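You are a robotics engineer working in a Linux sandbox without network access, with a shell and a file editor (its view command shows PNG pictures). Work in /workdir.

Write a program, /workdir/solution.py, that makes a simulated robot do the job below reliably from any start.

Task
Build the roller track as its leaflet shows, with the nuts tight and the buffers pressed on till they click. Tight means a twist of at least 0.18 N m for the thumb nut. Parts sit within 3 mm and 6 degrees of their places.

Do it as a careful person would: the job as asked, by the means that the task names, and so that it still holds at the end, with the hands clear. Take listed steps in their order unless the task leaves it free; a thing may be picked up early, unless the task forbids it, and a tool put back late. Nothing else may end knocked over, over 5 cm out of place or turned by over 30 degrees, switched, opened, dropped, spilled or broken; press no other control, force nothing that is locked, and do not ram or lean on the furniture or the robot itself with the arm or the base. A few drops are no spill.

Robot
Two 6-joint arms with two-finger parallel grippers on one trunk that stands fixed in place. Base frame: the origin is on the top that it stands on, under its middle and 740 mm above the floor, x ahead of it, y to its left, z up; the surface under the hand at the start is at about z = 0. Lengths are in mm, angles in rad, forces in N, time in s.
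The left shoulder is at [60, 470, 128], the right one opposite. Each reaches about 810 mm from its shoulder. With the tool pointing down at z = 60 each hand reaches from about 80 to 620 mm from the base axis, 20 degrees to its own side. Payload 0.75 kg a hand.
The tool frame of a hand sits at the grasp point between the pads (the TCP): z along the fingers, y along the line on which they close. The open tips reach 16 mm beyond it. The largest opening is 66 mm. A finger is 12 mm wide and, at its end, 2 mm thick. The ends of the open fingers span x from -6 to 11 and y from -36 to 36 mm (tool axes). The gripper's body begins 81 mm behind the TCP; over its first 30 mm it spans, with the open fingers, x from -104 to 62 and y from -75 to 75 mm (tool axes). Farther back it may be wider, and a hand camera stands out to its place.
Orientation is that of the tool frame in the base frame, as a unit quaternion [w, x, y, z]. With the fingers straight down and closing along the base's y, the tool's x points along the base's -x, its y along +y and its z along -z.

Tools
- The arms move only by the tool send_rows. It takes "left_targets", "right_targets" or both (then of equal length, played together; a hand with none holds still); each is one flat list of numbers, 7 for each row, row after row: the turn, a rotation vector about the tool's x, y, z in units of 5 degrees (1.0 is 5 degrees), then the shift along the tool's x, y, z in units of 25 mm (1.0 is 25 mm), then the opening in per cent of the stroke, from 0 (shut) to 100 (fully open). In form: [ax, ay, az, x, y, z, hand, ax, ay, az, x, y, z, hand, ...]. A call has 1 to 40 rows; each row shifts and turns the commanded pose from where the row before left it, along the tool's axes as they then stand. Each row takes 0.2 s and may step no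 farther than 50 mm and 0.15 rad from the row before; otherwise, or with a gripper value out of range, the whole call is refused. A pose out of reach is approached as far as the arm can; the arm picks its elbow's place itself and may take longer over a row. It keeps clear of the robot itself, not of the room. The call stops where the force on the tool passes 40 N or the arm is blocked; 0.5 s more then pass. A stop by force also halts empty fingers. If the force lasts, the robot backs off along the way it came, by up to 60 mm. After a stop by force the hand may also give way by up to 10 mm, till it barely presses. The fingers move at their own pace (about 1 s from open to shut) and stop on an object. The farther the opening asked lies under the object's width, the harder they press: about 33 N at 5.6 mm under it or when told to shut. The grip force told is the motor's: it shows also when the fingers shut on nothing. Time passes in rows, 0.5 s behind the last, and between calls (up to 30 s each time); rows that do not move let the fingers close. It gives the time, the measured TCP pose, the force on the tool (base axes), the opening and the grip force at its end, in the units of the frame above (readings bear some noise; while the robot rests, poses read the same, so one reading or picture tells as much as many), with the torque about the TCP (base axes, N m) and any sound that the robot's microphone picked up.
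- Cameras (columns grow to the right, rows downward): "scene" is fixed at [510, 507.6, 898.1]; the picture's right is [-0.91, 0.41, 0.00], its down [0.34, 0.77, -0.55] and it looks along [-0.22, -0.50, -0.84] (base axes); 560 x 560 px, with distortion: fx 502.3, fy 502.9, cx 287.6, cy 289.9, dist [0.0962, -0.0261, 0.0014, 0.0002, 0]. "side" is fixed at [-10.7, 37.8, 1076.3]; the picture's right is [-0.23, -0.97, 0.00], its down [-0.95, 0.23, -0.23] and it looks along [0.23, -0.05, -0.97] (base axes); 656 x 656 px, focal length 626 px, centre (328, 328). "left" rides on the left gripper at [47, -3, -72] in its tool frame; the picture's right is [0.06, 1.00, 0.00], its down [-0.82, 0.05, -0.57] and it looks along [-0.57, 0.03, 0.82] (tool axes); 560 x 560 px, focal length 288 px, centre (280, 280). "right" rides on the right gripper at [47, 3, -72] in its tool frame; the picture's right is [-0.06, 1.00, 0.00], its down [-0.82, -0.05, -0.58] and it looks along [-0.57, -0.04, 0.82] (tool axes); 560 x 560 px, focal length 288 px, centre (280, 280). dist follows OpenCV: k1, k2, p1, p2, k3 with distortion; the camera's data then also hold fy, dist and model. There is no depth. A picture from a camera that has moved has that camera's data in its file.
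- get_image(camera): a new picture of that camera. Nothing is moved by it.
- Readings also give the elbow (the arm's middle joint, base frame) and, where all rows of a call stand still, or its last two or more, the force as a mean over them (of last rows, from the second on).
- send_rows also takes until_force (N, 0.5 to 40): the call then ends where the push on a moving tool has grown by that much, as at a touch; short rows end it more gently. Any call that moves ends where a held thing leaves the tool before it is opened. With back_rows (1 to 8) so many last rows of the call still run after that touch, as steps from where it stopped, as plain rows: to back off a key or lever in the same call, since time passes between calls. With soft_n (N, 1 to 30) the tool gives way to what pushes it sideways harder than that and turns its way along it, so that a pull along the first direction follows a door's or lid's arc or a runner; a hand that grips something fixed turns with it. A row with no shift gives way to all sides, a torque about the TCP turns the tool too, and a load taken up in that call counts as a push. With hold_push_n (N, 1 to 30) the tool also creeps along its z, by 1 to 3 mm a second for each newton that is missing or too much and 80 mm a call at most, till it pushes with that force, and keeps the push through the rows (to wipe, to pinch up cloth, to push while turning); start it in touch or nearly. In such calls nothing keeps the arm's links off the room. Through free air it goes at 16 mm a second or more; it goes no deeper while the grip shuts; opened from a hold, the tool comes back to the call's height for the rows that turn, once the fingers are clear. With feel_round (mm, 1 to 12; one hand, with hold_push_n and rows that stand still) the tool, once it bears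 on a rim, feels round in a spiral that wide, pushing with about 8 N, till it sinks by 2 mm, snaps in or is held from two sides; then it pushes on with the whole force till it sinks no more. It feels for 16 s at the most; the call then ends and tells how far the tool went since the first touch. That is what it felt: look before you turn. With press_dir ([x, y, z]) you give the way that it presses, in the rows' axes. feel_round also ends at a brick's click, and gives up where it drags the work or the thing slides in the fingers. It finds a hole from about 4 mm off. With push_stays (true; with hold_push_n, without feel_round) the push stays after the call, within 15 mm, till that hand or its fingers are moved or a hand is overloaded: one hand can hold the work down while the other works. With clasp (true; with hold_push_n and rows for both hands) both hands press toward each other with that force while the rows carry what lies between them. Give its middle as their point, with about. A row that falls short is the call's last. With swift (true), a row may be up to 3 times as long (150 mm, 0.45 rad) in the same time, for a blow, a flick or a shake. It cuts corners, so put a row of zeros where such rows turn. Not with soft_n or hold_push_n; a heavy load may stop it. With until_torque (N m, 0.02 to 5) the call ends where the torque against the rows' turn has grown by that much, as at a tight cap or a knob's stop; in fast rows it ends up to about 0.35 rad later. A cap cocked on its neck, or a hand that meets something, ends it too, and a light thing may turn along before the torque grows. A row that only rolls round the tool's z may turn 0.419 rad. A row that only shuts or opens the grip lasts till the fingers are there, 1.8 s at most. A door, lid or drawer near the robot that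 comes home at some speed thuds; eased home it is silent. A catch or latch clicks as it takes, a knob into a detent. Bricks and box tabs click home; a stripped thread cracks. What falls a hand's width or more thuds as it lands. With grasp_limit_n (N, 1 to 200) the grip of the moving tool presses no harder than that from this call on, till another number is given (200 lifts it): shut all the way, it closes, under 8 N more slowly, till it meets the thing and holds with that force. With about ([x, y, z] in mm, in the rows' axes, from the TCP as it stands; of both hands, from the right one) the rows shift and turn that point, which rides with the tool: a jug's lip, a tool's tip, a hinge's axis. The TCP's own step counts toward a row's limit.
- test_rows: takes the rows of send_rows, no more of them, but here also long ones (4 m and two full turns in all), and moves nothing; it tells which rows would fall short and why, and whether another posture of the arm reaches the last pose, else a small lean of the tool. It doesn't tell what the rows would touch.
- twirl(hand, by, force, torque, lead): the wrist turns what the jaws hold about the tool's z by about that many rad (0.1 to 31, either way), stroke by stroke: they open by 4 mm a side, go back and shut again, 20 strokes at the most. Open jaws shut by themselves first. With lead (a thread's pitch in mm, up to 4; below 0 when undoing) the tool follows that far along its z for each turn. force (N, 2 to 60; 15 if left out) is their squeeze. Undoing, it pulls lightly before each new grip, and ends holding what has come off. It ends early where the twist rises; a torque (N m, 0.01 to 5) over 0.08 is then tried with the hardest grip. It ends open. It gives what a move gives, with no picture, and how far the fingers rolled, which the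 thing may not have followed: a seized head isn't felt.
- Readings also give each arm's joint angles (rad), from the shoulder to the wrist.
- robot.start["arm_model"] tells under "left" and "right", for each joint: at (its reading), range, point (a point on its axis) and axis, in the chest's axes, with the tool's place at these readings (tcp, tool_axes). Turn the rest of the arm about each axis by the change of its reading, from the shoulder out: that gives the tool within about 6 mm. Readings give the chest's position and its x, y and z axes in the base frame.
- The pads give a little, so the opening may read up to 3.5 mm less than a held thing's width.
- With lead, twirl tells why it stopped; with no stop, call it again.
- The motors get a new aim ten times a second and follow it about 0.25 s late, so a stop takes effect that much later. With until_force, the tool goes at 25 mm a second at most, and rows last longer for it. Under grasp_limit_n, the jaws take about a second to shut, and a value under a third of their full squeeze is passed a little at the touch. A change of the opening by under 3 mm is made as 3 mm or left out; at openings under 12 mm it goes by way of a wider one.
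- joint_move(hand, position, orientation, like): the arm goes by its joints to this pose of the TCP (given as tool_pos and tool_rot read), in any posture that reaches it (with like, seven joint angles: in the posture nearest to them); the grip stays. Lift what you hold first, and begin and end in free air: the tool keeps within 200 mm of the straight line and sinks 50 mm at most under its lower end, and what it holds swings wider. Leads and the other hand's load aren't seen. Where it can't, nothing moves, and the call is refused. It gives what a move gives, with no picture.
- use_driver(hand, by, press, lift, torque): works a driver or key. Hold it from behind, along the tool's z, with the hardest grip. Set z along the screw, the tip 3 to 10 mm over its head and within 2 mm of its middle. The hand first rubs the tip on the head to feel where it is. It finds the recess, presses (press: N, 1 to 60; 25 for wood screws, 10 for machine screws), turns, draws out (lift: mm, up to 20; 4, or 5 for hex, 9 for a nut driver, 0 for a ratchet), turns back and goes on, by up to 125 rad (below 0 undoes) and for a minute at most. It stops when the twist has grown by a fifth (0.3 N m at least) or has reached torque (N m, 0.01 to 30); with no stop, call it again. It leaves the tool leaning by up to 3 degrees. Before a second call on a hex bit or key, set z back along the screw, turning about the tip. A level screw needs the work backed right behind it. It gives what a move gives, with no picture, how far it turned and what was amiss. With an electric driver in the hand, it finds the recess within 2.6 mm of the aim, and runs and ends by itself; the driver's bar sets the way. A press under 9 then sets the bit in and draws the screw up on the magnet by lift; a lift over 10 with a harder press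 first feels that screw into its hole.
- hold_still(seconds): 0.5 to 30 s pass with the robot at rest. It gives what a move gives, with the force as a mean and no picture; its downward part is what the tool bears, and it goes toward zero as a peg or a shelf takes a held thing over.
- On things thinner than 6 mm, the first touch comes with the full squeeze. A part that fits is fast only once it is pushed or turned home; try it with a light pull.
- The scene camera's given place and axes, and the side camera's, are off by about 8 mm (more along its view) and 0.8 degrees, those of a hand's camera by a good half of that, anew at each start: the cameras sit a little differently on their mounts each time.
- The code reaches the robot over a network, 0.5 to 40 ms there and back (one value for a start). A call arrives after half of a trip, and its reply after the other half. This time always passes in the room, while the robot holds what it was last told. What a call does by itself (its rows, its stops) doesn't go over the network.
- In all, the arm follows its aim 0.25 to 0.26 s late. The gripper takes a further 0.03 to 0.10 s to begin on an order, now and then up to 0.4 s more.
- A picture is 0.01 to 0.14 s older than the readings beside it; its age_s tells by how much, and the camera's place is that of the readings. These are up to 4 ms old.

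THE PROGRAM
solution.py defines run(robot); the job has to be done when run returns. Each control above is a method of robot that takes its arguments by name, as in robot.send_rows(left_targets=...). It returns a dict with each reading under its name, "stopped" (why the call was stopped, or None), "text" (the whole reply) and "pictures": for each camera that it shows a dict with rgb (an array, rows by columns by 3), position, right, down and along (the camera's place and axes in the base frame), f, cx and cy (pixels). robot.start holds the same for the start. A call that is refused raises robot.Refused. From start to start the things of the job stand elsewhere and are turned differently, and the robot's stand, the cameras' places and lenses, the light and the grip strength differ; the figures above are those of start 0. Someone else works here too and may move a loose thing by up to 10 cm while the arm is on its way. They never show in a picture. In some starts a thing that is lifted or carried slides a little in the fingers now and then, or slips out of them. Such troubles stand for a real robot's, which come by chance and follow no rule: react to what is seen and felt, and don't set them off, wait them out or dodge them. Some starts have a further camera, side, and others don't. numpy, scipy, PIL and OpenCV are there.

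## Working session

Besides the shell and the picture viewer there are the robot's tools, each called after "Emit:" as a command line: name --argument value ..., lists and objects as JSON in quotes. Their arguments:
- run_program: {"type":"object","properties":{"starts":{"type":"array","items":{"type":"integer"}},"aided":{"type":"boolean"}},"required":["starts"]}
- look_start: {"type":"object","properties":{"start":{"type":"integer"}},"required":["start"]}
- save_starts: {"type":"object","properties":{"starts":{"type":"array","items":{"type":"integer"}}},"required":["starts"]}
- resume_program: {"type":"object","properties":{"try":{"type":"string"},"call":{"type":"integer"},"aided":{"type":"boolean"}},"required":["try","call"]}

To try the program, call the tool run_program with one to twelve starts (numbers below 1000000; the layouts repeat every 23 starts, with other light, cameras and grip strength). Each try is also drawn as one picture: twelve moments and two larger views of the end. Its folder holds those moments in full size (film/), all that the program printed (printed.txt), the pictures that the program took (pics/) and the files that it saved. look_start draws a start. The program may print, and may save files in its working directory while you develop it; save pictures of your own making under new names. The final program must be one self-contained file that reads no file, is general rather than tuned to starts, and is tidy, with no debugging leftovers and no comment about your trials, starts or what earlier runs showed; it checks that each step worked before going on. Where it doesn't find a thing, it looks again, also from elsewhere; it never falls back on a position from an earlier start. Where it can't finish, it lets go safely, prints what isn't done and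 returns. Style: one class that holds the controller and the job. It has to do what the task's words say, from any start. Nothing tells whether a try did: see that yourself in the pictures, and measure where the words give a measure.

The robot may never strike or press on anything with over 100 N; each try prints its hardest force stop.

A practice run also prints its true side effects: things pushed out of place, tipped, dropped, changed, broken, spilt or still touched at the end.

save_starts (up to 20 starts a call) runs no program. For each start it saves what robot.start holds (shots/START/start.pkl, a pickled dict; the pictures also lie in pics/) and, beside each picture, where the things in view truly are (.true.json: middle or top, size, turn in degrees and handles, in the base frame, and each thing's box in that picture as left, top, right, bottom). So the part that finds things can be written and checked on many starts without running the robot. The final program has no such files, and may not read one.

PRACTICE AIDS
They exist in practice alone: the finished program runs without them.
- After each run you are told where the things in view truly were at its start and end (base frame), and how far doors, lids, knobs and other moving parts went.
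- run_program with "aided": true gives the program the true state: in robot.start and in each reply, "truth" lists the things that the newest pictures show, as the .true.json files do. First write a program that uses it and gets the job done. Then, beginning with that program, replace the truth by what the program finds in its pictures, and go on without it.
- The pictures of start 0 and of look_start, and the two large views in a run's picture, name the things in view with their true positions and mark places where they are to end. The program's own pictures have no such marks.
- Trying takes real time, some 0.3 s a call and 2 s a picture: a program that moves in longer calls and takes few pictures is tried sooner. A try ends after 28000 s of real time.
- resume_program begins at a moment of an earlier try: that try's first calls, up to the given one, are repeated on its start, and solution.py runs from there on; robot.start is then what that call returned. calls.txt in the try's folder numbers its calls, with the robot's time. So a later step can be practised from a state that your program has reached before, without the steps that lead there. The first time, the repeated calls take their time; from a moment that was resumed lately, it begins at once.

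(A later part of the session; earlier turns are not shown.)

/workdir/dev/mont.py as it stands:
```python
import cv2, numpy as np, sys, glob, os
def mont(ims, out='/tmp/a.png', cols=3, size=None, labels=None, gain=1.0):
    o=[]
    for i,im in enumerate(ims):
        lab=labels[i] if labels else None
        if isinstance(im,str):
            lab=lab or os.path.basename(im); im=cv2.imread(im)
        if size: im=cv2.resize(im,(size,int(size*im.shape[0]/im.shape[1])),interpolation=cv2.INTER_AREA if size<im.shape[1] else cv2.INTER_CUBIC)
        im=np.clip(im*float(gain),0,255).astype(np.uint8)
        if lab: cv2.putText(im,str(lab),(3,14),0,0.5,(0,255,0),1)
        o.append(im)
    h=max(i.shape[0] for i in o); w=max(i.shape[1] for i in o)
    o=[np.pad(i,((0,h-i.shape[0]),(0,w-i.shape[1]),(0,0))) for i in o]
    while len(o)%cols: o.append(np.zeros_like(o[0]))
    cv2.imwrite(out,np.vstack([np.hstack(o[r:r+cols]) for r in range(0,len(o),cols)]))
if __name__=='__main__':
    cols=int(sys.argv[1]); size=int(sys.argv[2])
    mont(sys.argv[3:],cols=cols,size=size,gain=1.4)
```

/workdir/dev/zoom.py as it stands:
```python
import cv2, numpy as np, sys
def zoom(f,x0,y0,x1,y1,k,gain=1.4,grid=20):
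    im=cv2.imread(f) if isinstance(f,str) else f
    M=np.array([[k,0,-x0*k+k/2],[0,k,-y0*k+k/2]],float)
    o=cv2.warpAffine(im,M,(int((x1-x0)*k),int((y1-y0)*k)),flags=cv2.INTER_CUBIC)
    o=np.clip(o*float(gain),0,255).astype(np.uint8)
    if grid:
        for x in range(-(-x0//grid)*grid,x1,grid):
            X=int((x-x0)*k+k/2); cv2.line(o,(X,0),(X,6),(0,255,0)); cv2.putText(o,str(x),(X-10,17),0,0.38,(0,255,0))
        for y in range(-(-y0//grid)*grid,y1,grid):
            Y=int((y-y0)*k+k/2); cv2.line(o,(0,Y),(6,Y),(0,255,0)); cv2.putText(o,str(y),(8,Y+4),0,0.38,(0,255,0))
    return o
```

```bash
cd /workdir/dev; cat > kin.py <<'E'
import numpy as np
from scipy.spatial.transform import Rotation as Rot
def q2R(q): return Rot.from_quat([q[1],q[2],q[3],q[0]]).as_matrix()
def rv(v): return Rot.from_rotvec(v).as_matrix()
def lg(R): return Rot.from_matrix(R).as_rotvec()
def Rz(a): c,s=np.cos(a),np.sin(a); return np.array([[c,-s,0],[s,c,0],[0,0,1.]])
def Ry(a): c,s=np.cos(a),np.sin(a); return np.array([[c,0,s],[0,1.,0],[-s,0,c]])
def Rx(a): c,s=np.cos(a),np.sin(a); return np.array([[1.,0,0],[0,c,-s],[0,s,c]])
DOWN=np.diag([-1.,1,-1])
def ori(yaw=0,pitch=0,roll=0): return Rz(np.radians(yaw))@Ry(np.radians(pitch))@Rx(np.radians(roll))@DOWN
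def TT(R,p):
    T=np.eye(4);T[:3,:3]=R;T[:3,3]=p;return T
SG={'left':-1,'right':1}
L1=np.array([60,0,300.]);L2=300.;L3=200.;ZS=128.
def fk(h,q,full=False):
    s=SG[h]; p0=np.array([60,-470.*s,ZS]); R1=Rz(s*q[0]); R2=R1@Ry(q[1]); p1=p0+R2@L1
    R3=R2@Ry(q[2]); p2=p1+R3[:,2]*L2; R4=R3@Rz(s*q[3]); R5=R4@Ry(q[4]); R6=R5@Rz(s*q[5]); p=p2+R6[:,2]*L3
    if not full: return TT(R6,p)
    ax=np.array([[0,0,s],R1[:,1],R1[:,1],s*R3[:,2],R4[:,1],s*R5[:,2]]); pts=np.array([p0,p0,p1,p2,p2,p2])
    return TT(R6,p),np.vstack([np.cross(ax,p-pts).T,ax.T]),ax,pts
def ik(h,T,q6=0):
    s=SG[h]; w=T[:3,3]-T[:3,2]*L3-[60,-470.*s,ZS]; a=np.arctan2(w[1],w[0]); r=np.hypot(w[0],w[1]); d=np.hypot(r,w[2]); l1=np.linalg.norm(L1)
    c=(d*d-l1*l1-L2*L2)/(2*l1*L2)
    e=np.arccos(np.clip(c,-1,1)); up=np.arctan2(r,w[2])-np.arctan2(L2*np.sin(e),l1+L2*np.cos(e)); o=np.arctan2(L1[0],L1[2])
    q1=up-o;q2=e+o
    M=(Rz(a)@Ry(q1+q2)).T@T[:3,:3]
    b=np.arccos(np.clip(M[2,2],-1,1)); r1=np.arctan2(M[1,2],M[0,2]); r2=np.arctan2(M[2,1],-M[2,0])
    return np.array([s*a,q1,q2,s*r1,b,s*r2])
E
python3 - <<'E'
from kin import *
import pickle
from scipy.optimize import least_squares
import kin
D=[]
for i in range(23):
    d=pickle.load(open(f'../shots/{i}/start.pkl','rb'))
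    for h in SG:
        q=np.delete(d['arm_model'][h]['at'],2); T=TT(q2R(d[h+'_tool_rot']),d[h+'_tool_pos']); D.append((h,q,T))
        if i<4: print((fk(h,q)-T)[:3,3].round(1),(ik(h,T)-q).round(4),(np.delete(d[h+'_joint angles'],2)-q).round(4))
        p=d['pictures'][h]; C=TT(np.array([p['right'],p['down'],p['along']]).T,p['position']); X=np.linalg.inv(T)@C
        if i<5: print('   cam',h,X[:3,3].round(2),np.degrees(lg(X[:3,:3])).round(2))
def r(x):
    kin.L1=np.array([x[0],0,x[1]]);kin.L2,kin.L3,kin.ZS=x[2:]
    return np.concatenate([(fk(h,q)-T)[:3,3] for h,q,T in D])
s=least_squares(r,[60,300,300,200,128]);print(s.x,s.fun.std())
E
```

```text
[ 0.2 -0.5 -0.5] [ 0.     -0.0022  0.0018 -0.0005 -0.0002  0.0022] [-0.0004  0.0001  0.0002 -0.0008 -0.0006  0.0003]
   cam left [ 48.04  -3.   -71.36] [-28.09 -26.41  83.66]
[ 0.1  0.3 -0.3] [-0.0001 -0.002   0.0017 -0.0004 -0.0014 -0.0006] [-0.0002 -0.0012  0.0011  0.0002  0.0008 -0.0006]
   cam right [ 46.62   4.12 -71.76] [-26.79 -28.51  90.2 ]
[ 0.4  0.  -0.2] [ 0.0003 -0.0027  0.0022 -0.0003 -0.0017  0.0008] [ 0.     -0.0008  0.0003  0.0007  0.0008  0.0001]
   cam left [ 47.87  -2.91 -71.63] [-27.9  -26.4   83.64]
[ 0.5  0.2 -0.4] [ 0.0011 -0.0025  0.0016 -0.0018 -0.0006  0.0019] [-0.0008 -0.0001 -0.0006  0.0006 -0.0004  0.    ]
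   cam right [ 46.17   4.01 -71.55] [-26.77 -28.45  90.22]
[ 0.  -0.4 -0.4] [ 0.0001 -0.0026  0.0036 -0.0014 -0.0009  0.0008] [-0.0001  0.0008 -0.0005  0.     -0.0009 -0.0009]
   cam left [ 48.18  -3.09 -71.77] [-28.05 -26.54  83.62]
[ 0.1  0.1 -0.2] [ 0.0005 -0.0017  0.0011 -0.0011 -0.0017  0.0011] [ 0.0004  0.0001 -0.0006 -0.001  -0.0002 -0.0005]
   cam right [ 46.48   4.07 -71.76] [-26.84 -28.53  90.22]
[ 0.2 -0.4 -0.6] [ 0.     -0.0035  0.0036 -0.0006 -0.0022  0.0007] [ 0.0006 -0.0003  0.001   0.001  -0.0002  0.0011]
   cam left [ 48.27  -2.98 -71.45] [-28.17 -26.29  83.58]
[ 0.2  0.2 -0.4] [-0.0006 -0.0007 -0.0003  0.0014  0.0013 -0.0008] [ 0.0013 -0.0003  0.0001  0.0009  0.      0.001 ]
   cam right [ 46.71   4.12 -71.37] [-26.98 -28.62  90.16]
   cam left [ 48.48  -2.99 -71.45] [-28.14 -26.47  83.59]
   cam right [ 46.47   3.63 -71.26] [-26.93 -28.64  90.04]
[ 59.61929189 299.83987995 300.03379508 198.20609982 126.66815488] 0.11976728825081241
```

```bash
cd /workdir/dev; cat > ctl.py <<'E'
import numpy as np, time, os, pickle, sys
from kin import *
class C:
    def __init__(s,r):
        s.r=r; s.last=r.start; s.log=[]; s.g={'left':100,'right':100}
        s.cmd={h:s.meas(h) for h in SG}
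    def meas(s,h): return TT(q2R(s.last[h+'_tool_rot']),s.last[h+'_tool_pos'])
    def rows(s,T0,T,g,step=40,n=None):
        p0,R0,p,R=T0[:3,3],T0[:3,:3],T[:3,3],T[:3,:3]
        w=lg(R0.T@R)
        n=n or int(max(1,np.ceil(np.linalg.norm(p-p0)/step),np.ceil(np.linalg.norm(w)/0.14)))
        rows=[];Rc=R0
        for i in range(n):
            rows+=list(np.degrees(w/n)/5)+list(Rc.T@(p-p0)/n/25)+[g]
            Rc=Rc@rv(w/n)
        return [float(x) for x in rows]
    def move(s,h,p,R=None,g=None,step=40,still=0,tag='',n=None,quiet=True,**k):
        if g is not None: s.g[h]=g
        T=p if R is None else TT(R,p)
        rows=s.rows(s.cmd[h],T,s.g[h],step,n)+[0,0,0,0,0,0,s.g[h]]*still
        s.last=s.r.send_rows(**{h+'_targets':rows},**k)
        s.cmd[h]=T
        M=s.meas(h)
        s.log.append(dict(kind='move',h=h,cmd=T,tag=tag,rep={a:b for a,b in s.last.items() if a!='pictures'}))
        if s.last['stopped'] or not quiet: print(tag,h,'goal',T[:3,3].round(1),'err',(M-T)[:3,3].round(1),np.degrees(lg(M[:3,:3]@T[:3,:3].T)).round(1),'F',s.last[h+'_contact_force'],s.last['stopped'],s.last[h+'_grip_width'])
    def pic(s,c,tag=''):
        o=s.r.get_image(camera=c)
        s.log.append(dict(kind='pic',h=c,tag=tag,pic=o['pictures'][c],truth=o.get('truth'),rep={a:b for a,b in s.last.items() if a!='pictures'},cmd=dict(s.cmd)))
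        return o['pictures'][c]
    def save(s): pickle.dump(s.log,open('log.pkl','wb'))
def reach(h,T):
    return np.linalg.norm(T[:3,3]-T[:3,2]*200-[60,-470.*SG[h],128])
E
cat > ../solution.py <<'E'
import sys; sys.path.insert(0,'/workdir/dev')
from ctl import *
def run(robot):
    c=C(robot); rng=np.random.default_rng(1)
    fr=[t for t in robot.start['truth'] if t['name']=='track frame'][0]; fc=np.array(fr['centre'])
    park={'left':[250,330,250],'right':[250,-330,250]}
    for h in SG: c.move(h,park[h],ori())
    c.pic('scene')
    for h in ('right','left'):
        s=SG[h]
        c.move(h,[250,-330*s,200],ori(0,35))
        for g in (100,75,50,30,10,0):
            c.move(h,c.cmd[h],g=g,still=4); c.pic(h,'finger')
        c.move(h,c.cmd[h],g=100,still=4)
        n=0
        while n<34:
            yaw=rng.uniform(-50,130)*s if n%2 else rng.uniform(-20,50)*s
            R=ori(yaw,rng.uniform(-10,40),rng.uniform(-15,15))
            aim=fc+[rng.uniform(-60,60),rng.uniform(-150,60)*s,0]
            p=aim-R@np.array([-0.45,0,0.89])*rng.uniform(60,220)
            T=TT(R,p); q=ik(h,T)
            if p[2]<115 or reach(h,T)>585 or abs(q[5])>2.8 or q[4]>2.1 or p[0]>370 or p[0]<170: continue
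            if n and np.linalg.norm(lg(R.T@c.cmd[h][:3,:3]))>1.7: continue
            c.move(h,T,still=2); c.pic(h,'frame'); n+=1
        c.move(h,[250,-200*s,200],ori())
        for ax in range(3):
            for d in [1.5]*8+[-1.5]*12:
                T=c.cmd[h].copy(); T[ax,3]+=d; c.move(h,T,tag='step%d'%ax)
            if h=='left': break
        c.move(h,park[h],ori())
    c.save()
E
cd ..
```

```text
(no output)
```

Emit:
run_program --starts '[0,5,10]' --aided true

```text
start 0: the program ran to its end; ended at 249 s after 251 calls; force stops 0; side effects: none; picture: runs/005_start0/film.png
truly, at the start (base frame, mm): track frame middle [289.0, -20.0, 38.0], turned -94.0 degrees; steel roller middle [232.0, 296.0, 22.0], turned 14.0 degrees; steel roller middle [318.0, 317.0, 22.0], turned 14.0 degrees; brake roller middle [189.0, 286.0, 22.0], turned 14.0 degrees; steel roller middle [403.0, 337.0, 22.0], turned 14.0 degrees; steel roller middle [275.0, 306.0, 22.0], turned 14.0 degrees; brake roller middle [360.0, 327.0, 22.0], turned 14.0 degrees; guide rail middle [424.0, -5.0, 9.0], turned -93.0 degrees; guide rail middle [470.0, -32.0, 9.0], turned -90.0 degrees; stop plate middle [440.0, -286.0, 45.0], turned -77.0 degrees; route flag middle [463.0, -390.0, 66.0], turned -77.0 degrees; rubber buffer middle [137.0, 22.0, 11.0], turned -73.0 degrees; thumb nut middle [213.0, -312.0, 9.0], turned 111.0 degrees; thumb nut middle [352.0, -386.0, 9.0], turned 120.0 degrees; rubber buffer middle [49.0, -158.0, 11.0], turned 78.0 degrees; thumb nut middle [334.0, -316.0, 9.0], turned 163.0 degrees
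truly, at the end (base frame, mm): track frame middle [289.0, -20.0, 38.0], turned -94.0 degrees; steel roller middle [232.0, 296.0, 22.0], turned 14.0 degrees; steel roller middle [318.0, 317.0, 22.0], turned 14.0 degrees; brake roller middle [189.0, 286.0, 22.0], turned 14.0 degrees; steel roller middle [403.0, 337.0, 22.0], turned 14.0 degrees; steel roller middle [275.0, 306.0, 22.0], turned 14.0 degrees; brake roller middle [360.0, 327.0, 22.0], turned 14.0 degrees; guide rail middle [424.0, -5.0, 9.0], turned -93.0 degrees; guide rail middle [470.0, -32.0, 9.0], turned -90.0 degrees; stop plate middle [440.0, -286.0, 45.0], turned -77.0 degrees; route flag middle [463.0, -390.0, 66.0], turned -77.0 degrees; rubber buffer middle [137.0, 22.0, 11.0], turned -73.0 degrees; thumb nut middle [213.0, -312.0, 9.0], turned 111.0 degrees; thumb nut middle [352.0, -386.0, 9.0], turned 120.0 degrees; rubber buffer middle [49.0, -158.0, 11.0], turned 78.0 degrees; thumb nut middle [334.0, -316.0, 9.0], turned 163.0 degrees

start 5: the program ran to its end; ended at 252 s after 251 calls; force stops 0; side effects: none; picture: runs/005_start5/film.png
truly, at the start (base frame, mm): track frame middle [207.0, -32.0, 38.0], turned 114.0 degrees; steel roller middle [312.0, 288.0, 22.0], turned 18.0 degrees; steel roller middle [396.0, 315.0, 22.0], turned 18.0 degrees; brake roller middle [270.0, 275.0, 22.0], turned 18.0 degrees; steel roller middle [479.0, 341.0, 22.0], turned 18.0 degrees; steel roller middle [354.0, 301.0, 22.0], turned 18.0 degrees; brake roller middle [437.0, 328.0, 22.0], turned 18.0 degrees; guide rail middle [405.0, 1.0, 9.0], turned -94.0 degrees; guide rail middle [462.0, 16.0, 9.0], turned -88.0 degrees; stop plate middle [432.0, -263.0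, 45.0], turned -94.0 degrees; route flag middle [424.0, -369.0, 66.0], turned -94.0 degrees; rubber buffer middle [350.0, -365.0, 11.0], turned 57.0 degrees; thumb nut middle [225.0, -343.0, 9.0], turned -153.0 degrees; thumb nut middle [150.0, -366.0, 9.0], turned 21.0 degrees; rubber buffer middle [213.0, -285.0, 11.0], turned 44.0 degrees; thumb nut middle [517.0, -452.0, 9.0], turned -127.0 degrees
truly, at the end (base frame, mm): track frame middle [207.0, -32.0, 38.0], turned 114.0 degrees; steel roller middle [312.0, 288.0, 22.0], turned 18.0 degrees; steel roller middle [396.0, 315.0, 22.0], turned 18.0 degrees; brake roller middle [270.0, 275.0, 22.0], turned 18.0 degrees; steel roller middle [479.0, 341.0, 22.0], turned 18.0 degrees; steel roller middle [354.0, 301.0, 22.0], turned 18.0 degrees; brake roller middle [437.0, 328.0, 22.0], turned 18.0 degrees; guide rail middle [405.0, 1.0, 9.0], turned -94.0 degrees; guide rail middle [462.0, 16.0, 9.0], turned -88.0 degrees; stop plate middle [432.0, -263.0, 45.0], turned -94.0 degrees; route flag middle [424.0, -369.0, 66.0], turned -94.0 degrees; rubber buffer middle [350.0, -365.0, 11.0], turned 57.0 degrees; thumb nut middle [225.0, -343.0, 9.0], turned -153.0 degrees; thumb nut middle [150.0, -366.0, 9.0], turned 21.0 degrees; rubber buffer middle [213.0, -285.0, 11.0], turned 44.0 degrees; thumb nut middle [517.0, -452.0, 9.0], turned -127.0 degrees

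start 10: the program ran to its end; ended at 245 s after 251 calls; force stops 0; side effects: none; picture: runs/005_start10/film.png
truly, at the start (base frame, mm): track frame middle [261.0, 46.0, 38.0], turned -88.0 degrees; steel roller middle [253.0, 347.0, 22.0], turned -6.0 degrees; steel roller middle [340.0, 339.0, 22.0], turned -6.0 degrees; brake roller middle [209.0, 352.0, 22.0], turned -6.0 degrees; steel roller middle [428.0, 330.0, 22.0], turned -6.0 degrees; steel roller middle [296.0, 343.0, 22.0], turned -6.0 degrees; brake roller middle [384.0, 334.0, 22.0], turned -6.0 degrees; guide rail middle [393.0, 82.0, 9.0], turned -89.0 degrees; guide rail middle [480.0, 12.0, 9.0], turned -83.0 degrees; stop plate middle [446.0, -215.0, 45.0], turned -74.0 degrees; route flag middle [475.0, -318.0, 66.0], turned -74.0 degrees; rubber buffer middle [460.0, -381.0, 11.0], turned 12.0 degrees; thumb nut middle [524.0, -416.0, 9.0], turned 14.0 degrees; thumb nut middle [81.0, 15.0, 9.0], turned -106.0 degrees; rubber buffer middle [163.0, -244.0, 11.0], turned 70.0 degrees; thumb nut middle [284.0, -272.0, 9.0], turned 122.0 degrees
truly, at the end (base frame, mm): track frame middle [261.0, 46.0, 38.0], turned -88.0 degrees; steel roller middle [253.0, 347.0, 22.0], turned -6.0 degrees; steel roller middle [340.0, 339.0, 22.0], turned -6.0 degrees; brake roller middle [209.0, 352.0, 22.0], turned -6.0 degrees; steel roller middle [428.0, 330.0, 22.0], turned -6.0 degrees; steel roller middle [296.0, 343.0, 22.0], turned -6.0 degrees; brake roller middle [384.0, 334.0, 22.0], turned -6.0 degrees; guide rail middle [393.0, 82.0, 9.0], turned -89.0 degrees; guide rail middle [480.0, 12.0, 9.0], turned -83.0 degrees; stop plate middle [446.0, -215.0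, 45.0], turned -74.0 degrees; route flag middle [475.0, -318.0, 66.0], turned -74.0 degrees; rubber buffer middle [460.0, -381.0, 11.0], turned 12.0 degrees; thumb nut middle [524.0, -416.0, 9.0], turned 14.0 degrees; thumb nut middle [81.0, 15.0, 9.0], turned -106.0 degrees; rubber buffer middle [163.0, -244.0, 11.0], turned 70.0 degrees; thumb nut middle [284.0, -272.0, 9.0], turned 122.0 degrees
```

```bash
cd /workdir/dev; df -h /workdir | tail -1; du -sh ../runs/005_start0; cat > an1.py <<'E'
from kin import *
import kin, pickle
from scipy.optimize import least_squares
np.set_printoptions(linewidth=200,suppress=True,precision=3)
L={s:pickle.load(open(f'../runs/005_start{s}/log.pkl','rb')) for s in (0,5,10)}
def M(r,h): return TT(q2R(r[h+'_tool_rot']),r[h+'_tool_pos'])
D=[(e['h'],np.delete(e['rep'][e['h']+'_joint angles'],2),M(e['rep'],e['h'])) for l in L.values() for e in l if e['kind']=='move']
def r(x):
    kin.L1=np.array([x[0],0,x[1]]);kin.L2,kin.L3,kin.ZS=x[2:]
    return np.concatenate([(fk(h,q)-T)[:3,3] for h,q,T in D])
s=least_squares(r,[60,300,300,200,128]);print(s.x,s.fun.std()); r(s.x)
for st,l in L.items():
  for h in SG:
    A=[];B=[];X=[]
    for e in l:
        if e['kind']=='move' and e['h']==h:
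            T=M(e['rep'],h);q=ik(h,T);qc=ik(h,e['cmd']);J=fk(h,q,True)[1].copy();J[:3]/=1000
            A.append(qc-q);B.append(J.T@np.r_[e['rep'][h+'_contact_force'],e['rep'][h+'_wrist_torque']])
        if e['kind']=='pic' and e['h']==h:
            p=e['pic']; X.append(np.linalg.inv(M(e['rep'],h))@TT(np.array([p['right'],p['down'],p['along']]).T,p['position']))
    A=np.array(A);B=np.array(B);k=(A*B).sum(0)/(A*A).sum(0)
    print(st,h,'k',k.round(1),'res mrad',(1e3*(B/k-A).std(0)).round(1),'dq p5',(1e3*np.percentile(A,5,0)).round(1),'p95',(1e3*np.percentile(A,95,0)).round(1))
    X=np.array(X);print('   cam',X[:,:3,3].mean(0),X[:,:3,3].std(0),np.degrees(np.array([lg(x[:3,:3]) for x in X])).mean(0),np.degrees(np.array([lg(x[:3,:3]) for x in X])).std(0))
prev=None
for e in L[0]:
    if e['kind']=='move' and e['h']=='right' and e['tag'] in('step0','step2'):
        T=M(e['rep'],'right');print(e['cmd'][:3,3],T[:3,3],(1e3*(ik('right',e['cmd'])-ik('right',T))).round(1),e['rep']['right_contact_force'])
E
python3 an1.py
```

```text
/dev/vda        252G  1.9G   80G   3% /
110M	../runs/005_start0
[ 59.433 299.924 300.169 199.717 128.064] 0.2458456527888213
0 left k [ -1.5  13.3 -88.8  -0.7  42.3   0.4] res mrad [232.6  24.7  10.2 175.8  19.1  58.5] dq p5 [ -6.5 -25.2 -16.2  -4.2 -12.3  -6.2] p95 [ 5.7 14.6 14.3  6.8 10.5 10.2]
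   cam [ 48.182  -3.029 -71.49 ] [0.114 0.164 0.175] [-28.057 -26.414  83.597] [0.067 0.05  0.045]
0 right k [-10.3   2.  -90.8  -0.6  24.   -0.7] res mrad [ 23.5 188.6  10.  188.3  26.8  26.8] dq p5 [ -3.4 -25.3 -10.4  -3.7  -9.9  -7.3] p95 [ 7.1 10.1 12.7  4.4  7.9  9.5]
   cam [ 46.543   4.072 -71.409] [0.11  0.156 0.163] [-26.864 -28.477  90.172] [0.065 0.057 0.044]
5 left k [ -6.9  12.1 -97.9   4.   11.2  -0.9] res mrad [40.2 29.9  8.7 30.8 74.1 28.2] dq p5 [ -4.7 -25.4 -17.   -3.   -4.1  -6.6] p95 [ 5.9 17.8  5.4  8.5  9.1 12. ]
   cam [ 48.128  -3.032 -71.504] [0.16  0.158 0.156] [-28.081 -26.484  83.537] [0.067 0.073 0.05 ]
5 right k [  -2.5    2.1 -117.1   -1.4   36.2   -0.2] res mrad [ 95.3 173.3   4.7  77.1  17.1 125.7] dq p5 [ -6.7 -27.6 -13.1   0.2  -5.6 -13.1] p95 [ 2.7 11.9  8.4 10.3  7.9  1.5]
   cam [ 46.559   4.065 -71.458] [0.167 0.172 0.144] [-26.863 -28.57   90.108] [0.067 0.056 0.051]
10 left k [  -3.6   12.9 -100.3  -10.8   30.3    0.2] res mrad [70.2 25.6  7.8 12.3 23.6 83.7] dq p5 [ -2.3 -19.8 -16.1  -4.   -5.   -4.8] p95 [ 5.7 17.3  7.7  5.4  9.8 13. ]
   cam [ 48.2    -3.024 -71.5  ] [0.156 0.134 0.132] [-28.129 -26.505  83.626] [0.062 0.052 0.04 ]
10 right k [ -8.2   3.3 -99.    0.7  59.6  -1.8] res mrad [ 29.2 120.4   7.6 163.   10.5  12.4] dq p5 [ -6.7 -27.6 -12.8  -2.6  -9.1  -7.6] p95 [ 2.7 15.2 12.2 11.3  8.9  2.9]
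   cam [ 46.543   4.075 -71.375] [0.154 0.132 0.136] [-26.899 -28.602  90.171] [0.075 0.047 0.055]
[ 251.5 -200.   200. ] [ 250.5 -200.2  196.6] [ -0.1 -11.5   1.3  -3.3  -9.3   2.2] [1.0, 0.9, 0.5]
[ 253. -200.  200.] [ 251.7 -199.9  196.6] [-2.  -8.1 -2.4 -2.4 -3.4 -1.7] [0.8, 1.8, 0.4]
[ 254.5 -200.   200. ] [ 253.2 -200.5  196.4] [-0.9 -6.6 -4.7 -2.3 -2.6 -0.7] [-0.2, 0.1, -0.3]
[ 256. -200.  200.] [ 253.6 -200.7  196.4] [-3.3 -4.  -7.7 -2.3 -2.3 -3. ] [-0.8, -1.0, -1.7]
[ 257.5 -200.   200. ] [ 256.5 -201.6  197.8] [ 1.4 -1.9 -5.2 -1.7 -4.   1.6] [-1.7, -1.3, -1.0]
[ 259. -200.  200.] [ 257.  -201.4  198.5] [-0.6  0.8 -5.9 -2.9 -4.4 -0.3] [-1.7, -1.9, -1.2]
[ 260.5 -200.   200. ] [ 258.8 -201.6  199.8] [ 0.9  4.  -5.2 -3.6 -4.   1.3] [-1.8, -2.3, -1.8]
[ 262. -200.  200.] [ 259.9 -202.1  200. ] [ 0.6  8.  -9.  -3.2 -1.4  1. ] [-2.3, -3.0, -1.8]
[ 260.5 -200.   200. ] [ 259.9 -202.2  200. ] [ 4.4  5.3 -6.  -3.2 -1.7  4.7] [-1.7, -2.5, -2.0]
[ 259. -200.  200.] [ 259.1 -201.6  200.1] [ 5.   2.5 -2.4 -3.2 -2.4  7.3] [-0.5, -0.2, -0.2]
[ 257.5 -200.   200. ] [ 258.7 -201.   200.2] [ 6.6 -1.2  2.  -3.2 -3.2  8.9] [1.0, 0.9, 1.4]
[ 256. -200.  200.] [ 257.1 -200.   199.9] [ 4.6 -3.7  3.8 -3.2 -2.5  6.9] [1.1, 0.9, 0.0]
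[ 254.5 -200.   200. ] [ 255.7 -200.1  198.7] [ 5.3 -5.8  2.1 -3.7 -1.5  7.7] [1.7, 1.8, 2.3]
[ 253. -200.  200.] [ 255.5 -200.1  198.5] [ 7.8 -9.4  5.5 -2.5 -2.8 10. ] [2.0, 2.6, 1.6]
[ 251.5 -200.   200. ] [ 253.8 -200.3  196.5] [  7.3 -12.1   1.7  -1.8  -0.8   9.5] [2.0, 2.2, 1.3]
[ 250. -200.  200.] [ 252.5 -199.7  196.4] [  6.8 -14.1   3.6  -1.9  -0.6   9. ] [2.6, 2.8, 0.9]
[ 248.5 -200.   200. ] [ 250.6 -200.3  195.4] [  7.2 -13.9  -0.   -2.4   0.   11.4] [3.0, 2.8, 0.5]
[ 247. -200.  200.] [ 249.  -199.3  195.7] [  5.2 -16.2   3.5  -2.4  -1.2   9.5] [2.5, 3.1, 1.2]
[ 245.5 -200.   200. ] [ 248.  -200.1  195.3] [  7.9 -15.2   1.   -2.5   0.3  10.2] [2.3, 2.7, 1.1]
[ 244. -200.  200.] [ 247.  -199.2  195.5] [  7.7 -18.4   5.2  -2.5  -0.7  10. ] [2.9, 3.1, 1.1]
[ 244.  -206.   201.5] [ 246.  -204.2  196.6] [  3.1 -17.6   2.6  -2.    3.8   3.3] [2.0, 2.4, 0.6]
[ 244. -206.  203.] [ 246.  -204.2  196.6] [  3.1 -18.1  -1.8  -2.    8.8   3.3] [1.7, 0.8, -0.7]
[ 244.  -206.   204.5] [ 245.4 -205.2  196.9] [  3.2 -19.3  -4.6  -1.8   5.5   3.4] [0.7, 1.0, -2.4]
[ 244. -206.  206.] [ 245.3 -205.2  198.5] [  4.  -19.8  -3.8  -3.4   4.    4.3] [0.6, -0.4, -2.1]
[ 244.  -206.   207.5] [ 245.1 -205.6  198.7] [  3.5 -19.7  -8.2  -2.3   6.8   3.7] [-0.3, 0.1, -2.6]
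[ 244. -206.  209.] [ 244.9 -206.2  200.7] [  4.  -17.5  -9.   -2.3   5.3   4.3] [-0.2, 0.8, -2.3]
[ 244.  -206.   210.5] [ 244.5 -206.4  202.8] [  3.4 -15.8  -8.7  -2.3   3.4   3.6] [-0.1, -0.1, -2.2]
[ 244. -206.  212.] [ 244.6 -206.6  203.7] [  4.  -15.6 -11.   -2.3   5.5   4.2] [-0.4, 0.9, -2.7]
[ 244.  -206.   210.5] [ 244.6 -206.3  204.3] [  4.2 -14.8  -4.9  -3.4   0.1   4.5] [0.9, 1.7, -0.8]
[ 244. -206.  209.] [ 244.8 -206.1  204.3] [  3.3 -14.5  -0.1  -1.8  -3.7   3.5] [2.0, 3.4, 0.7]
[ 244.  -206.   207.5] [ 244.8 -204.9  203.8] [  2.3 -13.5   2.2  -3.6  -1.    4.6] [2.8, 3.0, 2.1]
[ 244. -206.  206.] [ 244.9 -204.8  203.3] [  1.4 -13.    5.   -2.   -3.1   3.6] [2.0, 3.0, 2.4]
[ 244.  -206.   204.5] [ 245.  -204.5  202.4] [  1.1 -13.8   7.9  -2.   -5.2   3.3] [2.9, 3.2, 1.7]
[ 244. -206.  203.] [ 245.  -204.6  200.8] [  2.  -12.5   6.2  -3.1  -3.2   4.3] [3.0, 3.1, 1.8]
[ 244.  -206.   201.5] [ 244.8 -205.   199.7] [  2.2 -11.    5.8  -3.1  -4.4   4.5] [2.9, 3.2, 1.8]
[ 244. -206.  200.] [ 244.8 -204.9  197.9] [  2.  -11.4   5.3  -3.1  -3.4   4.4] [1.4, 2.7, 0.9]
[ 244.  -206.   198.5] [ 245.1 -204.6  197.8] [  1.2 -11.5  10.1  -1.5  -7.    3.4] [2.2, 2.0, 1.9]
[ 244. -206.  197.] [ 244.8 -204.9  195.8] [  1.  -10.3   7.1  -1.5  -5.2   3.2] [1.4, 3.0, 1.9]
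[ 244.  -206.   195.5] [ 244.9 -204.8  194.3] [  1.1 -10.8   7.7  -1.5  -5.2   3.3] [0.5, 3.0, 2.3]
[ 244. -206.  194.] [ 244.5 -205.   192.2] [ 0.4 -9.8  4.6 -1.5 -3.1  2.6] [2.0, 1.4, 1.8]
```

```bash
cd /workdir/dev; cat > util.py <<'E'
import pickle, cv2, numpy as np
from kin import *
from mont import mont
from zoom import zoom
np.set_printoptions(linewidth=200,suppress=True,precision=3)
def load(run): return pickle.load(open(f'/workdir/runs/{run}/log.pkl','rb'))
def Mt(r,h): return TT(q2R(r[h+'_tool_rot']),r[h+'_tool_pos'])
def camT(p): return TT(np.array([p['right'],p['down'],p['along']]).T,p['position'])
def bgr(p): return np.ascontiguousarray(p['rgb'][:,:,::-1])
inv=np.linalg.inv
E
python3 - <<'E'
from util import *
l=load('005_start0'); l2=load('005_start5')
F=[e for e in l if e['tag']=='finger' and e['h']=='right']; G=[e for e in l2 if e['tag']=='finger' and e['h']=='right']
print([e['rep']['right_grip_width'] for e in F],[e['rep']['right_grip_width'] for e in G])
mont([zoom(bgr(e['pic']),0,180,560,560,1.6,2.5,40) for e in (F[0],F[2],F[5],G[5])],cols=2)
E
```

```text
[66.0, 50.0, 33.0, 20.0, 6.0, 0.0] [66.0, 50.0, 33.0, 20.1, 6.1, 0.0]
```

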